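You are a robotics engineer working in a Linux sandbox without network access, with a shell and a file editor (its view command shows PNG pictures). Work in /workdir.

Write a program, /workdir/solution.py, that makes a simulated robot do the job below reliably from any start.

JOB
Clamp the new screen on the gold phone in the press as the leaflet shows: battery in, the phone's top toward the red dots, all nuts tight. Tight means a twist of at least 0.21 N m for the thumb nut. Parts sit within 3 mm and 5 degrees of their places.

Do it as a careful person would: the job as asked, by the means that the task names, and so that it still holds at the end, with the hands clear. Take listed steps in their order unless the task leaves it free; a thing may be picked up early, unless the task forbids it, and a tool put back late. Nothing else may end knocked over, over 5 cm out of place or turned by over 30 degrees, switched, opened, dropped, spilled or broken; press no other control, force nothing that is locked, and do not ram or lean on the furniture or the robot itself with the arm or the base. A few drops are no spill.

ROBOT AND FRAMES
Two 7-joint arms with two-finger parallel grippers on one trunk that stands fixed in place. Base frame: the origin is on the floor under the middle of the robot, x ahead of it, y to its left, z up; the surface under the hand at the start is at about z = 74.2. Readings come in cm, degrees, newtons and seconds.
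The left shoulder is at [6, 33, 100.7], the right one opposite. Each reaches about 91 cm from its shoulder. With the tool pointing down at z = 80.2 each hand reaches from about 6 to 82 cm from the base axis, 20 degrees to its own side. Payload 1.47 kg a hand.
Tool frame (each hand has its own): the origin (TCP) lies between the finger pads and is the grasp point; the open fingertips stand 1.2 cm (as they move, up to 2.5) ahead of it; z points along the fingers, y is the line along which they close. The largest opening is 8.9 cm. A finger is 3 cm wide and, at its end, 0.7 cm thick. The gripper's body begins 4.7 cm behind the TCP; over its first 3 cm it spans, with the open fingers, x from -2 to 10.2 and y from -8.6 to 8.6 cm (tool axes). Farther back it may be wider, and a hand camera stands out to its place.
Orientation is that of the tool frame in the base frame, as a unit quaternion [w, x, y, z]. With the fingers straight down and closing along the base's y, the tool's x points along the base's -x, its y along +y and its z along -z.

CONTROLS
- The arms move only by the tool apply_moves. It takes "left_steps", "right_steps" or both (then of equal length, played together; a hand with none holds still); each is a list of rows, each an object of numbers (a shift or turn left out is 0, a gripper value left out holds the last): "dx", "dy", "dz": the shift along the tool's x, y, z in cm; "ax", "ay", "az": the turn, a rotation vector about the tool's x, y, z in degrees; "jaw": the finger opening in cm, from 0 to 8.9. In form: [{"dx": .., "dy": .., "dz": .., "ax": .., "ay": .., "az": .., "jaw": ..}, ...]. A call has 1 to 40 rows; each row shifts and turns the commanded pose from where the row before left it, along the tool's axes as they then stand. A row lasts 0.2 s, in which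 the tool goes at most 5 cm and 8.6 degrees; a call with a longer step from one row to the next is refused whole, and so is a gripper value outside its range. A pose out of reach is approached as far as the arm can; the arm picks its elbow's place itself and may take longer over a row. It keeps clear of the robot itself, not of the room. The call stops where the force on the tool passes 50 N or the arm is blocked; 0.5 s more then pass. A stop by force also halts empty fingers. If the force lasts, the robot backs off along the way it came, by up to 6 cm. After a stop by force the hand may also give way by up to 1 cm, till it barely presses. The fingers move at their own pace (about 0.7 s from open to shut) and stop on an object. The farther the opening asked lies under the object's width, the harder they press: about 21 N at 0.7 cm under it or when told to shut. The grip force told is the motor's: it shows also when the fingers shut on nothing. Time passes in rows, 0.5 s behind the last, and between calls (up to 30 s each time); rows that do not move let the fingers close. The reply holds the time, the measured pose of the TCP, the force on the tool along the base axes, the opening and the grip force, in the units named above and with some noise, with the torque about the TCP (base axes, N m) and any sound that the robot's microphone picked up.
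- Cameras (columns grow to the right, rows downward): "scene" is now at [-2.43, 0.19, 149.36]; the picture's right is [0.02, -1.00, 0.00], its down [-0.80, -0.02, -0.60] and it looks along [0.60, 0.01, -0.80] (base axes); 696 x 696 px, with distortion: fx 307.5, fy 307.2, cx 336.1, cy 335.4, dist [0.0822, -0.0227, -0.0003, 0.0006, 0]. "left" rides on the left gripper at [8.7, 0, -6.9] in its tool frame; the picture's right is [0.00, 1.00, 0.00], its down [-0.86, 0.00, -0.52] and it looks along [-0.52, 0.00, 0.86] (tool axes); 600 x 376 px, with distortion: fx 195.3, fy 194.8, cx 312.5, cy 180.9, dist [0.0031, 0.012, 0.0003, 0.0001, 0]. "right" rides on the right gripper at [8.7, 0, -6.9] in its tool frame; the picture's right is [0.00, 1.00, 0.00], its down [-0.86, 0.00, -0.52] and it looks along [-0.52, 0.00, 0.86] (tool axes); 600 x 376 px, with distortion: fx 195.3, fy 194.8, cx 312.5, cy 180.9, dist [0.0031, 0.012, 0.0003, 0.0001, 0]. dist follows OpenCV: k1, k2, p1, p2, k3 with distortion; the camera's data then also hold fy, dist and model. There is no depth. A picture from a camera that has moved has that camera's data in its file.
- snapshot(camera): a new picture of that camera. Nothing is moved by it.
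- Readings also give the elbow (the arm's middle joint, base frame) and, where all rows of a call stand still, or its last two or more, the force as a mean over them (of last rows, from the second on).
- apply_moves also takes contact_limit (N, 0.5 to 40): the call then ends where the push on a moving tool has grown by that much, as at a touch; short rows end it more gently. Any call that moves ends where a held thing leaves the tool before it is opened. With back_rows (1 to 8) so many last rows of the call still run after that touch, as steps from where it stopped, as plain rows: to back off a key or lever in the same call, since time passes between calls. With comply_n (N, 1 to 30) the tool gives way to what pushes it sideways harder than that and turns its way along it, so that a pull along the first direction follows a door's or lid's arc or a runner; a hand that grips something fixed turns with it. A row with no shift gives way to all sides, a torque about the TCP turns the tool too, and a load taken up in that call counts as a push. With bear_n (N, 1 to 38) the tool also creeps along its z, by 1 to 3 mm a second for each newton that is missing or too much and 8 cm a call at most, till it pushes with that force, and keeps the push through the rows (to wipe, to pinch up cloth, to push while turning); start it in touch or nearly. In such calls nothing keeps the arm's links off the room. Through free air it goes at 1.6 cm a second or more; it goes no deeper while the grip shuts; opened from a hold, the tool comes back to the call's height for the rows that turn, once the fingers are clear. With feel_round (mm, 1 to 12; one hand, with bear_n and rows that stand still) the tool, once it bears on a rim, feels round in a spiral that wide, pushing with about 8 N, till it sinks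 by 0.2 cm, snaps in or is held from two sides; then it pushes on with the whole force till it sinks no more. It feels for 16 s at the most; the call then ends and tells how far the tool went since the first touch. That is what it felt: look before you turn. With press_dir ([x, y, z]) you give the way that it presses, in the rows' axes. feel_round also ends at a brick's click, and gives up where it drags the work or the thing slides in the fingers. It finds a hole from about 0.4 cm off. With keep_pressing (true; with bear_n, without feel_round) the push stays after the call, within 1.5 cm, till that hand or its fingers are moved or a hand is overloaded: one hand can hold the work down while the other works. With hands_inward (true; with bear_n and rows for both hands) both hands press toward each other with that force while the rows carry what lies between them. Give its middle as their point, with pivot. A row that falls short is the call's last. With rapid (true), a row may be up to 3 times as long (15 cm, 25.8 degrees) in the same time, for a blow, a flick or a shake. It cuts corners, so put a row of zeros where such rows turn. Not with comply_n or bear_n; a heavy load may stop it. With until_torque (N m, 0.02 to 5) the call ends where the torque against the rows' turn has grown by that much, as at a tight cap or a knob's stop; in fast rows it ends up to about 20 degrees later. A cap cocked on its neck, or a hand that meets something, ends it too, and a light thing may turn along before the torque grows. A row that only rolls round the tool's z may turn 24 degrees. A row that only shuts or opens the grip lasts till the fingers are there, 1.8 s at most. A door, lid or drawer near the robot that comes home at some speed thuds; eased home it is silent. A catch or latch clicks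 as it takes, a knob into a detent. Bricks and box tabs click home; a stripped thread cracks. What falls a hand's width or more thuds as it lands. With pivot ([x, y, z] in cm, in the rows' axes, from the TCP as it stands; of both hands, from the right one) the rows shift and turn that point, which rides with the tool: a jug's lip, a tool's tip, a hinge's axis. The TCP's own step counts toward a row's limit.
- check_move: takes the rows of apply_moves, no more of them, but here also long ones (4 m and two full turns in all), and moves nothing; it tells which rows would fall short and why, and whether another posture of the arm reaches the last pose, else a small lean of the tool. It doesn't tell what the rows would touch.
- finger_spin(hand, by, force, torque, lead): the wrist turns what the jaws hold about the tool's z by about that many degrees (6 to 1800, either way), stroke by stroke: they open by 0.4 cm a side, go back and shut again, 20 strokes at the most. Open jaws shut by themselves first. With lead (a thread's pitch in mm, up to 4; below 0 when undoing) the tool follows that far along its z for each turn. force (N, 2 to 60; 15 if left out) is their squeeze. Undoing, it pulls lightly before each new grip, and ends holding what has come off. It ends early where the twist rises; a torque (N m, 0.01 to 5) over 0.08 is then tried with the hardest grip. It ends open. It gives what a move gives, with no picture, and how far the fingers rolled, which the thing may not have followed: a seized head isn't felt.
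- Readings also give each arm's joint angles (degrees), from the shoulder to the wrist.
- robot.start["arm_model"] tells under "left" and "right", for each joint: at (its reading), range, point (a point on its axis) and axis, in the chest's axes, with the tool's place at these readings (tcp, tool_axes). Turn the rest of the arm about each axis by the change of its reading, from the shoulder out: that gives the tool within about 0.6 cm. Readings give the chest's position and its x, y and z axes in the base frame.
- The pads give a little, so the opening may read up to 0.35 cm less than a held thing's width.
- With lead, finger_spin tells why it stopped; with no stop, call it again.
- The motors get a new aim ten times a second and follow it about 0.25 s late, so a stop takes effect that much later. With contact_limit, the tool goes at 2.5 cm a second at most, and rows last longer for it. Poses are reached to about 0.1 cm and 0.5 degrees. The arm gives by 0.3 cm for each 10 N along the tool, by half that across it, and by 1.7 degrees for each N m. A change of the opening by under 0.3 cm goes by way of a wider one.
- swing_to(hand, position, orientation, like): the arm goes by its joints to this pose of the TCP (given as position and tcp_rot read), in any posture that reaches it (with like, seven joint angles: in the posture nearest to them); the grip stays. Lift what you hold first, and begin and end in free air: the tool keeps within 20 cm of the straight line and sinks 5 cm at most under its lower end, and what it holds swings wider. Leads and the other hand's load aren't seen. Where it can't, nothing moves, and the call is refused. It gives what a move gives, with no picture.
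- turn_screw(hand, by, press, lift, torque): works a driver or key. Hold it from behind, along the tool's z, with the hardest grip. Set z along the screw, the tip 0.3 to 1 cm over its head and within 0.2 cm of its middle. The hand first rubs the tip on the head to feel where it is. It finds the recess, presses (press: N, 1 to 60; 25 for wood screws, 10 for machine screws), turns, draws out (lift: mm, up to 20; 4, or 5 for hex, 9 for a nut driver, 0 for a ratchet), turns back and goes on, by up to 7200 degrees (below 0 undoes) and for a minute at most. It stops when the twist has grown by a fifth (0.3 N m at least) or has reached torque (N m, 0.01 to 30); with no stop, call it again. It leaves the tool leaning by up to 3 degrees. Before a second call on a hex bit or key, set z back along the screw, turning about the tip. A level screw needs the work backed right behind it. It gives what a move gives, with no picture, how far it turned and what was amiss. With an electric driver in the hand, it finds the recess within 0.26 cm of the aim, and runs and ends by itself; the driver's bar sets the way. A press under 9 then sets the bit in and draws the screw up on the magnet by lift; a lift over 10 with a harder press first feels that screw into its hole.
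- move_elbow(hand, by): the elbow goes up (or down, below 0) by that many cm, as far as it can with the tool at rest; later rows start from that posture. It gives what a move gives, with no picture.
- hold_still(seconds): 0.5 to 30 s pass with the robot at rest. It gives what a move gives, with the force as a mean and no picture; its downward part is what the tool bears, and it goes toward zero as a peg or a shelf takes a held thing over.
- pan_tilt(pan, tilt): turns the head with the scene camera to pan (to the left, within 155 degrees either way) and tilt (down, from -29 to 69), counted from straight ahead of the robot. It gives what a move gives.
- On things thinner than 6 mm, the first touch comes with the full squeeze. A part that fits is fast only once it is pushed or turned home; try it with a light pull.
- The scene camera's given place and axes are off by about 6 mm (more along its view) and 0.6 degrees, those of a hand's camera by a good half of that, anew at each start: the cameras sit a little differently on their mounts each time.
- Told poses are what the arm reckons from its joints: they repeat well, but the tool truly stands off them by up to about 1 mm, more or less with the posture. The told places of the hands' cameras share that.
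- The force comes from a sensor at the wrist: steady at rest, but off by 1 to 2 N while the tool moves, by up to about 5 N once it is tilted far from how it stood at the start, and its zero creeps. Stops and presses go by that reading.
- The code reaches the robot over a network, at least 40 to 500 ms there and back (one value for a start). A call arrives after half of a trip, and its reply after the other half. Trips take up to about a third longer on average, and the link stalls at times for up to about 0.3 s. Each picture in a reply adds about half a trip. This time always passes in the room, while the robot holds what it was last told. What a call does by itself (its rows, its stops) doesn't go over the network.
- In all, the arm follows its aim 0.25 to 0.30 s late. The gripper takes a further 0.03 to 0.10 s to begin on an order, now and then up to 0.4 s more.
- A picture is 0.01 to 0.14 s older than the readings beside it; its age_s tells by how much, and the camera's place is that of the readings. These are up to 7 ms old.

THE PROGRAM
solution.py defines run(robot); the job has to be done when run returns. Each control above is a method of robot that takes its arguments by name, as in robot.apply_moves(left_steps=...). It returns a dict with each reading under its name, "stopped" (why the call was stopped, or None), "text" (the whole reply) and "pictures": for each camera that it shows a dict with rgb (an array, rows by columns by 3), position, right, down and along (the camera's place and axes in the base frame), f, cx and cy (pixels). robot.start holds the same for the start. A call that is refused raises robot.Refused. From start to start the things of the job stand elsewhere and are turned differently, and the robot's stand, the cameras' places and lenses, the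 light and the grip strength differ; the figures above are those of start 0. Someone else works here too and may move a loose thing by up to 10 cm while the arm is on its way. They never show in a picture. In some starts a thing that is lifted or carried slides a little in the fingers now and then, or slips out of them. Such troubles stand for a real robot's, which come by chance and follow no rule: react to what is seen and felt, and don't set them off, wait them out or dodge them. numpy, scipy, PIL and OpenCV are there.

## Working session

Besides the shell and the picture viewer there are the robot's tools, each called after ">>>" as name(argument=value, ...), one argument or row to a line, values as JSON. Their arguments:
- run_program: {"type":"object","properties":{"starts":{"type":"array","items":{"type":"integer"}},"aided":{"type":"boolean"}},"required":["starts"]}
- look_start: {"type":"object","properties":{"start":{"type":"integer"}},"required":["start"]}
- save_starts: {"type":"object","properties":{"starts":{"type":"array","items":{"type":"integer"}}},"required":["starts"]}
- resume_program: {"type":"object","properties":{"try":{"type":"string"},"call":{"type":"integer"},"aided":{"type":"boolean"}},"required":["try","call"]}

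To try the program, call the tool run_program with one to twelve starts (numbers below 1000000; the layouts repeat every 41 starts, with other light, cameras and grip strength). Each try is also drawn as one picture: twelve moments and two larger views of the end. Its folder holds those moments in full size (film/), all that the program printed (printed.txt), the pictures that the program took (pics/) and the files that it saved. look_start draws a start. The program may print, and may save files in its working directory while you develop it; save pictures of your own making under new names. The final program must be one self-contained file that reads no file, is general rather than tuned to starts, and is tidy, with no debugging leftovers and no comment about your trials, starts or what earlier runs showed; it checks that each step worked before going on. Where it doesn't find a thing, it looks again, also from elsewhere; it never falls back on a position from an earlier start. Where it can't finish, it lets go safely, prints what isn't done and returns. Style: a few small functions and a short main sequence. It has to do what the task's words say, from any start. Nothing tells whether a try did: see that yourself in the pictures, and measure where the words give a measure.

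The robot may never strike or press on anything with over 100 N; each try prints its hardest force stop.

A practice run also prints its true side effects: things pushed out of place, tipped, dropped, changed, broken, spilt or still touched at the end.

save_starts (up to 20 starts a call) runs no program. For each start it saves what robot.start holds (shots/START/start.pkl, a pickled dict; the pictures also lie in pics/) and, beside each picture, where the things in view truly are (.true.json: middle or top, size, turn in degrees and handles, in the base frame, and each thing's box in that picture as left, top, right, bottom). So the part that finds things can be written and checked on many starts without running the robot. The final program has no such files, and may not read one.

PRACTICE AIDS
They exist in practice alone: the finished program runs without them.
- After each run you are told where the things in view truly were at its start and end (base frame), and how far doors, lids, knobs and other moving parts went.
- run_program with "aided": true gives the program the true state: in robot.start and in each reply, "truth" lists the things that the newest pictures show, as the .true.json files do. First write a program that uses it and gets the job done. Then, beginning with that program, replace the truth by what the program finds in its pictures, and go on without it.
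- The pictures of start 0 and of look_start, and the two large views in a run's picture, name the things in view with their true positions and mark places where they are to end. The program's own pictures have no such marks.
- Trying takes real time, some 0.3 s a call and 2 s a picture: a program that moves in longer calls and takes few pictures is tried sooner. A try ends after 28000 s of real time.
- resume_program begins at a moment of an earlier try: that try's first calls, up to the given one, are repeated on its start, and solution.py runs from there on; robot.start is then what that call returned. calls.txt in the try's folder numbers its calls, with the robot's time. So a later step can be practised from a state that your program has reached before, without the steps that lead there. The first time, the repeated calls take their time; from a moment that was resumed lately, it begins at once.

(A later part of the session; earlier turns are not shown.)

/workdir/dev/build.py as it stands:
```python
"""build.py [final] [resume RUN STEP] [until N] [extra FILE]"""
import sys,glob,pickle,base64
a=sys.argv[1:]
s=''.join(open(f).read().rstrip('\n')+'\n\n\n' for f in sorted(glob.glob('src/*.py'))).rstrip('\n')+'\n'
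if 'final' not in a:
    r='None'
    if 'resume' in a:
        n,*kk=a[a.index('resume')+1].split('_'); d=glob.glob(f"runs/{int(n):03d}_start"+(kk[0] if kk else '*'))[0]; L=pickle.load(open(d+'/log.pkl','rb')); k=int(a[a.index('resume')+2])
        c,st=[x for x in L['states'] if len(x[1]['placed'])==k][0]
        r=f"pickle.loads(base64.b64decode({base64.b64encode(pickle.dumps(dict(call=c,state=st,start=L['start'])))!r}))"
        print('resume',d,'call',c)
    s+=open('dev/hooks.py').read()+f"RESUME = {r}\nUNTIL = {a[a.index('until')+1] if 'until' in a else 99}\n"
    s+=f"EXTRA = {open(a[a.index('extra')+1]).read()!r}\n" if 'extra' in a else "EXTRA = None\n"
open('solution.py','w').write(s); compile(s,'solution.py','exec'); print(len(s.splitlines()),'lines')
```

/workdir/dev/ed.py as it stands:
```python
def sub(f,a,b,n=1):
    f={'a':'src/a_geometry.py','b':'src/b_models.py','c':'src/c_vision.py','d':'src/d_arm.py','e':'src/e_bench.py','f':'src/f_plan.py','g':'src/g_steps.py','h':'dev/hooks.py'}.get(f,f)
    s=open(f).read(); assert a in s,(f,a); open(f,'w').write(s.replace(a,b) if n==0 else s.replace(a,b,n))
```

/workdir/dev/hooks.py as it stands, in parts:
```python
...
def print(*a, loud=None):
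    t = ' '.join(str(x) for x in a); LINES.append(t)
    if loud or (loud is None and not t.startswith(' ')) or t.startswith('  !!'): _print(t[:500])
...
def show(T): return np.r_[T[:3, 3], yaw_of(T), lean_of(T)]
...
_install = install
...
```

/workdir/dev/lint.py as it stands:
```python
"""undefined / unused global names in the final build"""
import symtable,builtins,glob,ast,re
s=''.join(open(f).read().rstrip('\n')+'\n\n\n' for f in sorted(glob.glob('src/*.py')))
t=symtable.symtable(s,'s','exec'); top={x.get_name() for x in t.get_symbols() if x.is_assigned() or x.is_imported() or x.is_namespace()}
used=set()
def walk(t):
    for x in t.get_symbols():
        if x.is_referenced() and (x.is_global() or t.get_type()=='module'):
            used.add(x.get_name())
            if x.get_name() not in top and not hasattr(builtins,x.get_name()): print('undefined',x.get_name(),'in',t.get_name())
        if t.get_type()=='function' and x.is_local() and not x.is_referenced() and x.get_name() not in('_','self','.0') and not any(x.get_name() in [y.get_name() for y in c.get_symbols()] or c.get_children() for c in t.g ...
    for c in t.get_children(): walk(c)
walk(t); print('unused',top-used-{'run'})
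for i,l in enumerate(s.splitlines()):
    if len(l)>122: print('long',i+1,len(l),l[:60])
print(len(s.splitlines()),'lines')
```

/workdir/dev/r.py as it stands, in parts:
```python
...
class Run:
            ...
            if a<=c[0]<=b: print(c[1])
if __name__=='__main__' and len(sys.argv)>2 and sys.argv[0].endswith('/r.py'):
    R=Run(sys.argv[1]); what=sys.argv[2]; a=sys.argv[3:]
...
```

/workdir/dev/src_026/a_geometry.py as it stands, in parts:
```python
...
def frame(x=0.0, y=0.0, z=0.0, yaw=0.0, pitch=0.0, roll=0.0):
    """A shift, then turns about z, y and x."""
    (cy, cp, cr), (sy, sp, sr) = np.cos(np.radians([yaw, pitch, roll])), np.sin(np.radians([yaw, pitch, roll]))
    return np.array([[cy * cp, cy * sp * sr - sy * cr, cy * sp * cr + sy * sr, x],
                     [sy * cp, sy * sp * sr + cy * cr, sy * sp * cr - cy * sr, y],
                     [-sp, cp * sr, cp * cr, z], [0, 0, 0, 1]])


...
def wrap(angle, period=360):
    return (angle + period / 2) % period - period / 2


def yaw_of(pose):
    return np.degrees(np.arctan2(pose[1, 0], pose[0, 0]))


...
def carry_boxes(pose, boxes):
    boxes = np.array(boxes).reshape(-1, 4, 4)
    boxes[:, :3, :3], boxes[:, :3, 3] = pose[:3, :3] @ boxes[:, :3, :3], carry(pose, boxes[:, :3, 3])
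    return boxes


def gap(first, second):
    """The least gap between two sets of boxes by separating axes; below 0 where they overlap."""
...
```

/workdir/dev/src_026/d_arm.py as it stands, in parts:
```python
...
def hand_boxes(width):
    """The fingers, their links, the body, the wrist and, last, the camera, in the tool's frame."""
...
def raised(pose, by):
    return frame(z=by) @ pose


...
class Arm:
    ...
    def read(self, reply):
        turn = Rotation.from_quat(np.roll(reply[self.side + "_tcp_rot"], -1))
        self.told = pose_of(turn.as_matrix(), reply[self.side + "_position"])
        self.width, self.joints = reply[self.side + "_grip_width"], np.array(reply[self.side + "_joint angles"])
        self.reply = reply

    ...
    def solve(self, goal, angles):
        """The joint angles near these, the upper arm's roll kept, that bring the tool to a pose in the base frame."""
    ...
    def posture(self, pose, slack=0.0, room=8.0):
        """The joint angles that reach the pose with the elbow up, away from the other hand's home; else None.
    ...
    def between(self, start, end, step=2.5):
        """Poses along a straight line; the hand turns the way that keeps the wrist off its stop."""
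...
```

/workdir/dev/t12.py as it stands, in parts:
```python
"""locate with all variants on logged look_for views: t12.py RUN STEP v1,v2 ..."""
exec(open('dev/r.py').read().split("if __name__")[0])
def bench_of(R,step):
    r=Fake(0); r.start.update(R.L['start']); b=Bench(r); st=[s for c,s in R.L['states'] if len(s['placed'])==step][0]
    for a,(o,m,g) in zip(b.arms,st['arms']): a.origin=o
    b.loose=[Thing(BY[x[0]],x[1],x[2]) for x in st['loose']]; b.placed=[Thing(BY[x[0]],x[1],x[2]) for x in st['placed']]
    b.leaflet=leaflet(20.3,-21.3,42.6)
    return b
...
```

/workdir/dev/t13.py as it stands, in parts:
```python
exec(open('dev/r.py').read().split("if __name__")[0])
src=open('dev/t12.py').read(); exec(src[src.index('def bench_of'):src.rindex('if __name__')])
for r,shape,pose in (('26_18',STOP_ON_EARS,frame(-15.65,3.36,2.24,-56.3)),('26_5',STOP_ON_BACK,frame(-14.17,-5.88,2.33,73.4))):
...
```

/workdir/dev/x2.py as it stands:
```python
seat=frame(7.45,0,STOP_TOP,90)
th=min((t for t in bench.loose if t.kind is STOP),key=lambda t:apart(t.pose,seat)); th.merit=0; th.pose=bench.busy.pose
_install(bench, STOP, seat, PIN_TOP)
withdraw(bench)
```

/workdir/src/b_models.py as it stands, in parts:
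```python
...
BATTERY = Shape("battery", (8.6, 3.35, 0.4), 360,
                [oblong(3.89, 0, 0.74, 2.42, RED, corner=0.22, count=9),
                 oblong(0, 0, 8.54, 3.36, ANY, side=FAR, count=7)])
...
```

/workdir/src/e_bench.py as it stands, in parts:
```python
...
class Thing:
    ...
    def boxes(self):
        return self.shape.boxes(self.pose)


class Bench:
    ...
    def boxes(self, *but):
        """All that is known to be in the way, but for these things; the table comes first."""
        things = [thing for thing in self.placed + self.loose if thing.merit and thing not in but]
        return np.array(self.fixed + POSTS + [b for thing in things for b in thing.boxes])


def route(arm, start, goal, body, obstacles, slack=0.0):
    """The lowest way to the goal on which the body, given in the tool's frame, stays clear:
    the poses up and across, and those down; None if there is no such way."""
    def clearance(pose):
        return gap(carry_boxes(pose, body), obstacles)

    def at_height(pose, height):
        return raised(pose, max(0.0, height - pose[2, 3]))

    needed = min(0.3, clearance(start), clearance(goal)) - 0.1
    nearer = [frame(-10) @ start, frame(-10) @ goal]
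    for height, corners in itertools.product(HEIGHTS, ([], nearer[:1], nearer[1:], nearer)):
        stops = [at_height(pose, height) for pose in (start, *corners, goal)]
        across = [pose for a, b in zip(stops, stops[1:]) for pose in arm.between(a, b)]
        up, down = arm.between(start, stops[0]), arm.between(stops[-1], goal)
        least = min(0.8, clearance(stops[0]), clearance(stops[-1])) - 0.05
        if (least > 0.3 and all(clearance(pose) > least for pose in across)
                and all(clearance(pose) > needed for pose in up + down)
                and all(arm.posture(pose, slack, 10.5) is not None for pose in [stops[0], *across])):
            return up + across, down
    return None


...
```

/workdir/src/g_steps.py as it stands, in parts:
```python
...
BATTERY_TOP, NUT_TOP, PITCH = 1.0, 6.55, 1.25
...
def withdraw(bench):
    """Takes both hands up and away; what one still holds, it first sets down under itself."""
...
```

>>> resume_program(
  try="runs/026_start18",
  call=90,
)

```text
start 18: the program ran to its end; ended at 308 s after 54 calls; force stops 0; side effects: none; picture: runs/027_start18/film.png
truly, at the start (base frame, cm): end stop middle [74.3, -31.0, 75.3], turned -5.0 degrees; end stop middle [38.1, 3.8, 75.1], turned 137.0 degrees; silicone pad middle [52.5, 22.0, 75.8], turned -96.0 degrees; silicone pad middle [68.4, 20.2, 75.8], turned -96.0 degrees; open phone middle [53.5, 31.0, 75.8], turned -96.0 degrees; flat battery pack middle [54.5, 39.9, 75.7], turned -96.0 degrees; new screen middle [69.4, 29.2, 75.6], turned -96.0 degrees; press plate middle [70.4, 38.1, 76.0], turned -96.0 degrees; clamp bar middle [56.0, -27.3, 74.8], turned -13.0 degrees; clamp bar middle [68.7, -11.9, 74.8], turned -109.0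 degrees; rubber buffer middle [71.8, -24.3, 74.7], turned -44.0 degrees; rubber buffer middle [53.4, -3.3, 74.7], turned 35.0 degrees; rubber buffer middle [71.1, 0.6, 74.7], turned -34.0 degrees; rubber buffer middle [47.8, 5.4, 74.7], turned 113.0 degrees; thumb nut middle [51.6, -34.9, 74.9], turned -121.0 degrees; thumb nut middle [34.2, -8.3, 74.7], turned 0.0 degrees
truly, at the end (base frame, cm): end stop middle [74.3, -31.0, 75.3], turned -5.0 degrees; end stop middle [64.9, 4.5, 76.5], turned 90.0 degrees; silicone pad middle [52.5, 22.0, 75.8], turned -96.0 degrees; silicone pad middle [68.4, 20.2, 75.8], turned -96.0 degrees; open phone middle [53.5, 31.0, 75.8], turned -96.0 degrees; flat battery pack middle [54.5, 39.9, 75.7], turned -96.0 degrees; new screen middle [69.4, 29.2, 75.6], turned -96.0 degrees; press plate middle [70.4, 38.1, 76.0], turned -96.0 degrees; clamp bar middle [56.0, -27.3, 74.8], turned -13.0 degrees; clamp bar middle [68.7, -11.9, 74.8], turned -109.0 degrees; rubber buffer middle [71.8, -24.3, 74.7], turned -44.0 degrees; rubber buffer middle [53.4, -3.3, 74.7], turned 35.0 degrees; rubber buffer middle [71.1, 0.6, 74.7], turned -34.0 degrees; rubber buffer middle [47.8, 5.4, 74.7], turned 113.0 degrees; thumb nut middle [51.6, -34.9, 74.9], turned -121.0 degrees; thumb nut middle [34.2, -8.3, 74.7], turned 0.0 degrees
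 found end stop on its ears [-15.6    3.35   2.3  -56.24   0.  ] 0.74 call 84
 found end stop [ -2.93 -18.93   1.08 -88.68   0.  ] 0.99 call 105
end call 132 real 150
```

```bash
cd /workdir && grep -E "plan|put_down|let_go" runs/027_start18/log.txt | cut -c1-150; python dev/build.py resume 26_5 0 until 0 extra dev/x2.py; grep -n -E "!!|bed_in" runs/026_start14/log.txt | cut -c1-120 | head -16
```

```text
  plan end stop on its ears [-15.6    3.35   2.3  -56.24] left yaw 90 tilt 0 open 8.9 -> [ -4.33 -19.06   1.74 -88.63] False
    #94 t222 l put_down/travel/follow [ -4.18 -19.04   3.92   1.34  55.69] w7.4 g22.0 F[-0.4, 0.4, -0.4] T[-0.04, 0.02, -0.02]
    #96 t224 l put_down/travel/follow [ -4.12 -18.97   3.63   1.15  55.7 ] w7.4 g21.6 F[0.0, 0.4, -0.4] T[-0.05, 0.04, -0.02]
    #97 t228 l put_down/lower [ -4.1  -19.     1.61   1.34  55.69] w7.4 g21.9 F[0.3, 0.5, 0.5] T[-0.09, 0.01, -0.04] STOP row 13 (left hand): touch
    #98 t229 l put_down/let_go/jaw [ -4.1  -19.     1.61   1.43  55.69] w8.21 g0.1 F[-0.1, 0.5, -0.1] T[-0.05, 0.0, -0.04]
    #99 t231 l let_go/move/follow [ -4.18 -19.02   4.51   1.25  55.54] w8.21 g0.1 F[0.2, 0.6, 0.1] T[-0.06, 0.04, -0.05]
  plan end stop [ -2.93 -18.93   1.08 -88.68] right yaw 180 tilt 0 open 4.0 -> [ 7.45  0.    2.3  90.  ] True
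    #126 t296 r let_go/jaw [  7.51   0.11   3.24 -89.96   0.36] w3.2 g0.2 F[0.1, 0.1, 0.2] T[-0.02, 0.04, 0.01]
    #127 t298 r let_go/move/follow [  7.53   0.13   5.64 -89.96   0.36] w3.2 g0.1 F[0.0, -0.1, 0.1] T[0.02, 0.02, 0.01]
resume runs/026_start5 call 74
1436 lines
244:    #201 t313 l bed_in/hand_over/jaw [-0.5  -0.93  5.16  0.09  0.36] w0.0 g19.5 F[-0.2, -0.7, 0.2] T[0.09, -0.04, 0.
248:    #205 t318 l bed_in/lower [-0.54 -0.93  3.74  0.09  0.36] w0.0 g20.5 F[-0.9, -0.6, 0.7] T[0.08, -0.11, 0.0] STOP 
249:    #206 t335 l bed_in/bear [-0.61 -0.84  3.69 -1.4   0.34] w0.0 g20.7 F[-2.5, -2.0, 6.5] T[0.03, -0.12, 0.0]
252:    #208 t338 l bed_in/lower [-0.58 -0.62  3.73 -0.37  0.47] w0.0 g20.9 F[-0.3, -0.7, 0.2] T[0.07, -0.09, 0.0] STOP 
253:    #209 t355 l bed_in/bear [-0.68 -1.13  3.61  1.12  0.36] w0.0 g20.3 F[-1.1, 0.5, 5.9] T[0.06, -0.15, 0.03]
256:    #211 t358 l bed_in/lower [-0.67 -1.1   3.62  1.01  0.36] w0.0 g20.5 F[-1.0, -0.2, 0.5] T[0.05, -0.13, 0.0] STOP 
352:  !! take: something is in the way to the battery
447:  !! take: something is in the way to the battery
543:  !! take: something is in the way to the battery
626:  !! plan: no grip reaches the battery
714:  !! take: something is in the way to the battery
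797:  !! plan: no grip reaches the battery
878:  !! plan: no grip reaches the battery
```

>>> resume_program(
  try="runs/026_start5",
  call=85,
)

```text
start 5: the program ran to its end; ended at 303 s after 60 calls; force stops 0; side effects: none; picture: runs/028_start5/film.png
truly, at the start (base frame, cm): end stop middle [48.8, -21.0, 75.3], turned -157.0 degrees; end stop middle [45.7, -10.7, 75.1], turned 27.0 degrees; silicone pad middle [50.7, 15.1, 75.7], turned -79.0 degrees; silicone pad middle [66.3, 18.3, 75.7], turned -78.0 degrees; open phone middle [48.9, 23.9, 75.7], turned -79.0 degrees; flat battery pack middle [47.1, 32.7, 75.6], turned -78.0 degrees; new screen middle [64.5, 27.1, 75.6], turned -78.0 degrees; press plate middle [62.8, 35.9, 76.0], turned -78.0 degrees; clamp bar middle [62.6, -18.5, 74.8], turned 98.0 degrees; clamp bar middle [71.6, -31.3, 74.8], turned 35.0 degrees; rubber buffer middle [43.7, -35.6, 74.5], turned 149.0 degrees; rubber buffer middle [84.4, -31.3, 74.5], turned 45.0 degrees; rubber buffer middle [52.3, 7.9, 74.7], turned -28.0 degrees; rubber buffer middle [79.7, -13.2, 74.7], turned 5.0 degrees; thumb nut middle [55.9, -9.2, 74.9], turned 99.0 degrees; thumb nut middle [70.3, -17.6, 74.9], turned -21.0 degrees
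truly, at the end (base frame, cm): end stop middle [48.8, -21.0, 75.3], turned -157.0 degrees; end stop middle [69.8, -0.5, 76.5], turned 90.0 degrees; silicone pad middle [50.7, 15.1, 75.7], turned -79.0 degrees; silicone pad middle [66.3, 18.3, 75.7], turned -78.0 degrees; open phone middle [48.9, 23.9, 75.7], turned -79.0 degrees; new screen middle [64.5, 27.1, 75.6], turned -78.0 degrees; press plate middle [62.8, 35.9, 76.0], turned -78.0 degrees; clamp bar middle [62.6, -18.5, 74.8], turned 98.0 degrees; clamp bar middle [71.6, -31.3, 74.8], turned 35.0 degrees; rubber buffer middle [43.7, -35.6, 74.5], turned 149.0 degrees; rubber buffer middle [84.4, -31.3, 74.5], turned 45.0 degrees; rubber buffer middle [52.3, 7.9, 74.7], turned -28.0 degrees; rubber buffer middle [79.7, -13.2, 74.7], turned 5.0 degrees; thumb nut middle [55.9, -9.2, 74.9], turned 98.0 degrees; thumb nut middle [70.3, -17.6, 74.9], turned -21.0 degrees; thumb nut middle [89.8, -25.2, 74.7], turned 9.0 degrees
 found end stop on its back [-14.17  -5.89   2.37  73.37   0.  ] 0.8 call 79
 found end stop [ -17.88   -7.01    0.87 -146.26    0.  ] 1.0 call 109
The left hand is not back: no free way for the left hand
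end call 134 real 156
```

```bash
cd /workdir && grep -E "plan|#1[0-3][0-9]" runs/028_start5/log.txt | sed -e 's/ F\[.*STOP/ STOP/' -e 's/ F\[.*//' | cut -c1-150 | tail -32
```

```text
  plan end stop on its back [-14.17  -5.89   2.37  73.37] right yaw 270 tilt 0 open 8.9 -> [ -16.73   -8.95    1.74 -146.93] False
    #100 t235 r look_over/travel/follow [-20.68 -13.96  17.99   0.32  19.58] w8.21 g0.1
    #101 t237 r swing_totravel/straighten/swing [-20.76 -13.93  18.05   0.11  20.04] w8.21 g0.0
    #102 t238 r swing_totravel/straighten/swing [-20.76 -13.95  18.02  -0.04  20.04] w8.21 g0.0
    #103 t239 r swing_totravel/straighten/swing [-20.75 -13.95  18.     0.11  20.04] w8.21 g0.0
    #104 t241 r swing_totravel/straighten/swing [-20.77 -13.94  18.01   0.11  20.04] w8.21 g0.0
    #105 t242 r look_over/travel/follow [-20.66 -13.97  15.02  -0.01  20.04] w8.21 g0.0
    #107 t244 r look_over/travel/follow [-20.7   -3.88  14.99   0.11  20.15] w8.21 g0.0
    #108 t246 r swing_totravel/straighten/swing [-20.69  -3.94  15.01   0.08  20.15] w8.21 g0.2
  plan end stop [ -17.88   -7.01    0.87 -146.26] left yaw 180 tilt 8 open 4.0 -> [ 7.45  0.    2.3  90.  ] True
    #110 t258 l take/jaw [-1.98 33.   25.98  0.12  0.16] w4.01 g0.0
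    #111 t263 r travel/travel/follow [-22.04 -40.05  26.99  -0.15   0.26] w8.21 g0.1
    #112 t264 r swing_totravel/straighten/swing [-22.03 -39.96  27.05  -0.15   0.16] w8.21 g0.1
    #113 t265 r swing_totravel/straighten/swing [-22.03 -39.98  26.94  -0.15   0.16] w8.21 g0.1
    #114 t270 l take/travel/follow [-17.79  -6.89   7.03  33.56   8.05] w4.01 g0.1
    #115 t271 l swing_totravel/straighten/swing [-17.75  -6.92   7.07  33.45   7.91] w4.01 g0.1
    #117 t274 l take/lower [-17.72  -6.97   4.01  33.45   8.02] w4.01 g0.0
    #119 t277 l take/lower [-17.74  -6.95   2.07  33.45   8.02] w4.01 g0.0
    #120 t279 l take/jaw [-17.74  -6.94   2.07  33.71   8.02] w2.4 g24.6
    #121 t280 l take/move/follow [-17.75  -6.9    4.05  33.71   8.02] w2.4 g25.0
    #122 t285 l insert/travel/follow [  7.42  -0.1   11.11 -89.63   8.19] w2.4 g24.9
    #123 t286 l swing_totravel/straighten/swing [  7.45  -0.17  11.01 -90.04   8.19] w2.4 g25.1
    #124 t288 l swing_totravel/straighten/swing [  7.45  -0.16  11.07 -90.04   8.19] w2.4 g24.5
    #125 t290 l insert/travel/follow [  7.36  -0.1    5.28 -90.04   7.7 ] w2.4 g25.1
    #127 t291 l align/move/follow [  7.49  -0.3    5.13 -90.03   5.51] w2.4 g24.8
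    #128 t292 l align/move/follow [  7.53  -0.23   5.16 -90.03   5.11] w2.4 g24.8
    #129 t297 l insert/drop_in/lower [  7.5   -0.19   3.63 -90.03   5.02] w2.4 g24.4 STOP row 17 (left hand): touch
    #130 t298 l let_go/jaw [  7.5   -0.19   3.62 -90.03   5.02] w3.24 g0.1
    #131 t300 l let_go/move/follow [  7.53  -0.15   6.18 -90.03   5.02] w3.24 g0.0
    #132 t301 l check_seat/move/follow [  7.53  -0.18   9.24 -90.03   5.02] w3.24 g0.1
    #134 t303 l rise_to/move/follow [  7.33  -0.05  11.92 -89.87   5.02] w3.24 g0.2
```

```bash
cd /workdir && cat > dev/t14.py <<'E'
exec(open('dev/r.py').read().split("if __name__")[0])
src=open('dev/t12.py').read(); exec(src[src.index('def bench_of'):src.rindex('if __name__')])
R=Run('28_5'); b=bench_of(R,1); c=R.L['calls'][-1]; T=c[3]; print(c[4]); arm=b.left
body=hand_boxes(3.2)
for h in (0,2,6,10,15):
    p=raised(T,h); bearing=arm.bearing(p); g=-arm.sign * bearing, 30, 0, 95, 0, 55, arm.sign * wrap(yaw_of(p) - bearing)
    print(h,gap(carry_boxes(p,body),b.boxes()),arm.solve(arm.origin@p,g),arm.posture(p,1.2,10.5) is not None)
for p in arm.between(raised(T,2),arm.home): 
    bearing=arm.bearing(p); g=-arm.sign * bearing, 30, 0, 95, 0, 55, arm.sign * wrap(yaw_of(p) - bearing)
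    print(show(p),round(gap(carry_boxes(p,body),b.boxes()),1),arm.solve(arm.origin@p,g).round(),arm.posture(p,1.2,10.5) is not None)
print(arm.limits, arm.shoulder)
E
python dev/t14.py
```

```text
[ 26.3  71.2  -1.2  21.    5.6  85.7 -64.2]
0 3.0 [ 26.11  67.42   0.    27.96   4.53  82.38 -64.16] True
2 3.0 None False
6 3.0 None False
10 3.0 None False
15 3.0 None False
[  6.71   2.15  14.72 -83.88   4.69] 3.0 [ 25.  56.   0.  44.   4.  78. -60.] True
[  6.09   4.35  15.53 -77.89   4.35] 3.0 [ 24.  49.   0.  55.   4.  74. -55.] True
[  5.47   6.56  16.33 -71.9    4.02] 3.0 [ 22.  44.   0.  62.   3.  71. -50.] True
[  4.85   8.76  17.14 -65.9    3.68] 3.0 [ 21.  40.   0.  68.   3.  70. -46.] True
[  4.22  10.96  17.94 -59.91   3.35] 3.0 [ 20.  36.   0.  73.   2.  69. -41.] True
[  3.6   13.17  18.75 -53.92   3.01] 3.0 [ 18.  33.   0.  77.   2.  68. -36.] True
[  2.98  15.37  19.56 -47.93   2.68] 3.0 [ 16.  30.   0.  80.   1.  68. -32.] True
[  2.36  17.57  20.36 -41.94   2.34] 3.0 [ 15.  27.   0.  83.   1.  68. -28.] True
[  1.73  19.78  21.17 -35.95   2.01] 3.0 [ 13.  25.   0.  85.   1.  69. -23.] True
[  1.11  21.98  21.97 -29.96   1.67] 3.0 [ 11.  22.   0.  87.   1.  69. -19.] True
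[  0.49  24.19  22.78 -23.97   1.34] 3.0 [  9.  20.   0.  89.   0.  70. -15.] True
[ -0.13  26.39  23.58 -17.97   1.  ] 3.0 [  7.  18.   0.  90.   0.  71. -11.] True
[ -0.76  28.59  24.39 -11.98   0.67] 3.0 [ 5. 17.  0. 91.  0. 72. -7.] True
[-1.38 30.8  25.19 -5.99  0.33] 3.0 [ 3. 15.  0. 91.  0. 73. -3.] True
[-2. 33. 26.  0.  0.] 3.0 [ 1. 14.  0. 92. -0. 74.  1.] True
[[-175.  175.]
 [-116.  118.]
 [-175.  175.]
 [  -3.  181.]
 [-175.  175.]
 [ -95.  178.]
 [-175.  175.]] [-56.88  33.64  25.29]
```

```bash
cd /workdir && cat > /tmp/e4.py <<'E'
exec(open('dev/ed.py').read())
sub('e','for pose in [stops[0], *across])):','for pose in stops[:1] * bool(height > start[2, 3]) + across)):')
sub('e','''                and all(arm.posture(pose, slack, 10.5) is not None for pose in stops[:1] * bool(height > start[2, 3]) + across)):
''','''                and all(arm.posture(pose, slack, 10.5) is not None for pose in reached)):
''')
sub('e','''        least = min(0.8,''','''        reached = [stops[0], *across] if height > start[2, 3] else across
        least = min(0.8,''')
E
python /tmp/e4.py; cat > dev/x3.py <<'E'
phone = bench.placed[3].pose
seat=frame(*phone[:2, 3], BATTERY_TOP, yaw_of(phone)) @ frame(-0.48, -0.87)
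th=[t for t in bench.loose if t.kind is BATTERY][0]; th.merit=0; th.pose=seat
_install(bench, BATTERY, seat, 1.4)
print(show(seat),show(th.pose))
withdraw(bench)
E
python dev/build.py resume 26_14 4 until 0 extra dev/x3.py; sed -n '257,260p' runs/026_start14/log.txt | cut -c1-120
```

```text
resume runs/026_start14 call 180
1437 lines
    #212 t359 l rise_to/move/follow [-0.71 -1.07  4.58  1.01  0.46] w0.0 g19.9 F[-0.3, -0.6, -0.2] T[0.09, -0.05, 0.01]
Trying again: the battery is not down in its bay
    #213 t360 l rise_to/move/follow [-0.62 -1.08 10.04  1.01  0.34] w0.0 g20.3 F[-0.5, -0.5, -0.1] T[0.09, -0.07, 0.01]
    #214 t362 l look_for/look_over/jaw [-0.62 -1.08 10.03  1.01  0.34] w8.88 g0.1 F[-0.6, -0.2, -0.1] T[0.03, -0.09, 0.0
```

>>> resume_program(
  try="runs/026_start14",
  call=212,
)

```text
start 14: the program ran to its end; ended at 393 s after 21 calls; force stops 0; side effects: none; picture: runs/029_start14/film.png
truly, at the start (base frame, cm): end stop middle [51.2, -16.1, 75.3], turned 47.0 degrees; end stop middle [71.0, 8.1, 75.3], turned -55.0 degrees; silicone pad middle [49.9, 23.1, 75.8], turned -95.0 degrees; silicone pad middle [65.9, 21.6, 75.8], turned -95.0 degrees; open phone middle [50.8, 32.1, 75.8], turned -95.0 degrees; flat battery pack middle [51.6, 41.1, 75.7], turned -95.0 degrees; new screen middle [66.7, 30.6, 75.6], turned -95.0 degrees; press plate middle [67.6, 39.5, 76.0], turned -95.0 degrees; clamp bar middle [40.9, 9.7, 74.6], turned -97.0 degrees; clamp bar middle [63.8, -27.1, 74.8], turned -83.0 degrees; rubber buffer middle [73.7, -0.9, 74.7], turned -136.0 degrees; rubber buffer middle [74.0, -33.8, 74.7], turned 68.0 degrees; rubber buffer middle [46.9, 2.6, 74.7], turned 109.0 degrees; rubber buffer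 middle [37.5, -19.2, 74.5], turned 59.0 degrees; thumb nut middle [43.3, -16.1, 74.7], turned -86.0 degrees; thumb nut middle [78.7, -34.1, 74.7], turned -24.0 degrees
truly, at the end (base frame, cm): end stop middle [51.1, 4.5, 76.5], turned 90.0 degrees; end stop middle [64.9, 4.6, 76.5], turned -90.0 degrees; silicone pad middle [49.9, 23.1, 75.8], turned -95.0 degrees; open phone middle [58.1, 4.5, 76.2], turned -90.0 degrees; flat battery pack middle [57.6, 3.5, 76.2], turned -90.0 degrees; new screen middle [66.7, 30.6, 75.6], turned -95.0 degrees; press plate middle [67.6, 39.5, 76.0], turned -95.0 degrees; clamp bar middle [40.9, 9.7, 74.6], turned -97.0 degrees; clamp bar middle [63.8, -27.1, 74.8], turned -83.0 degrees; rubber buffer middle [73.7, -0.9, 74.7], turned -136.0 degrees; rubber buffer middle [74.0, -33.8, 74.7], turned 68.0 degrees; rubber buffer middle [46.9, 2.6, 74.7], turned 109.0 degrees; rubber buffer middle [37.5, -19.2, 74.5], turned 59.0 degrees; thumb nut middle [43.3, -16.1, 74.7], turned -86.0 degrees; thumb nut middle [78.7, -34.1, 74.7], turned -24.0 degrees; thumb nut middle [45.7, -8.0, 74.9], turned -70.0 degrees
 found battery [-0.47  0.02  1.17 -0.94  7.47] 0.93 call 186
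[-0.56 -0.91  1.    0.04  0.  ] [-0.39 -1.    1.02  0.33  0.27]
end call 201 real 35
```

```bash
cd /workdir && python dev/lint.py | grep -v "unused local"; python dev/build.py
```

```text
unused {'depth'}
1318 lines
1437 lines
```

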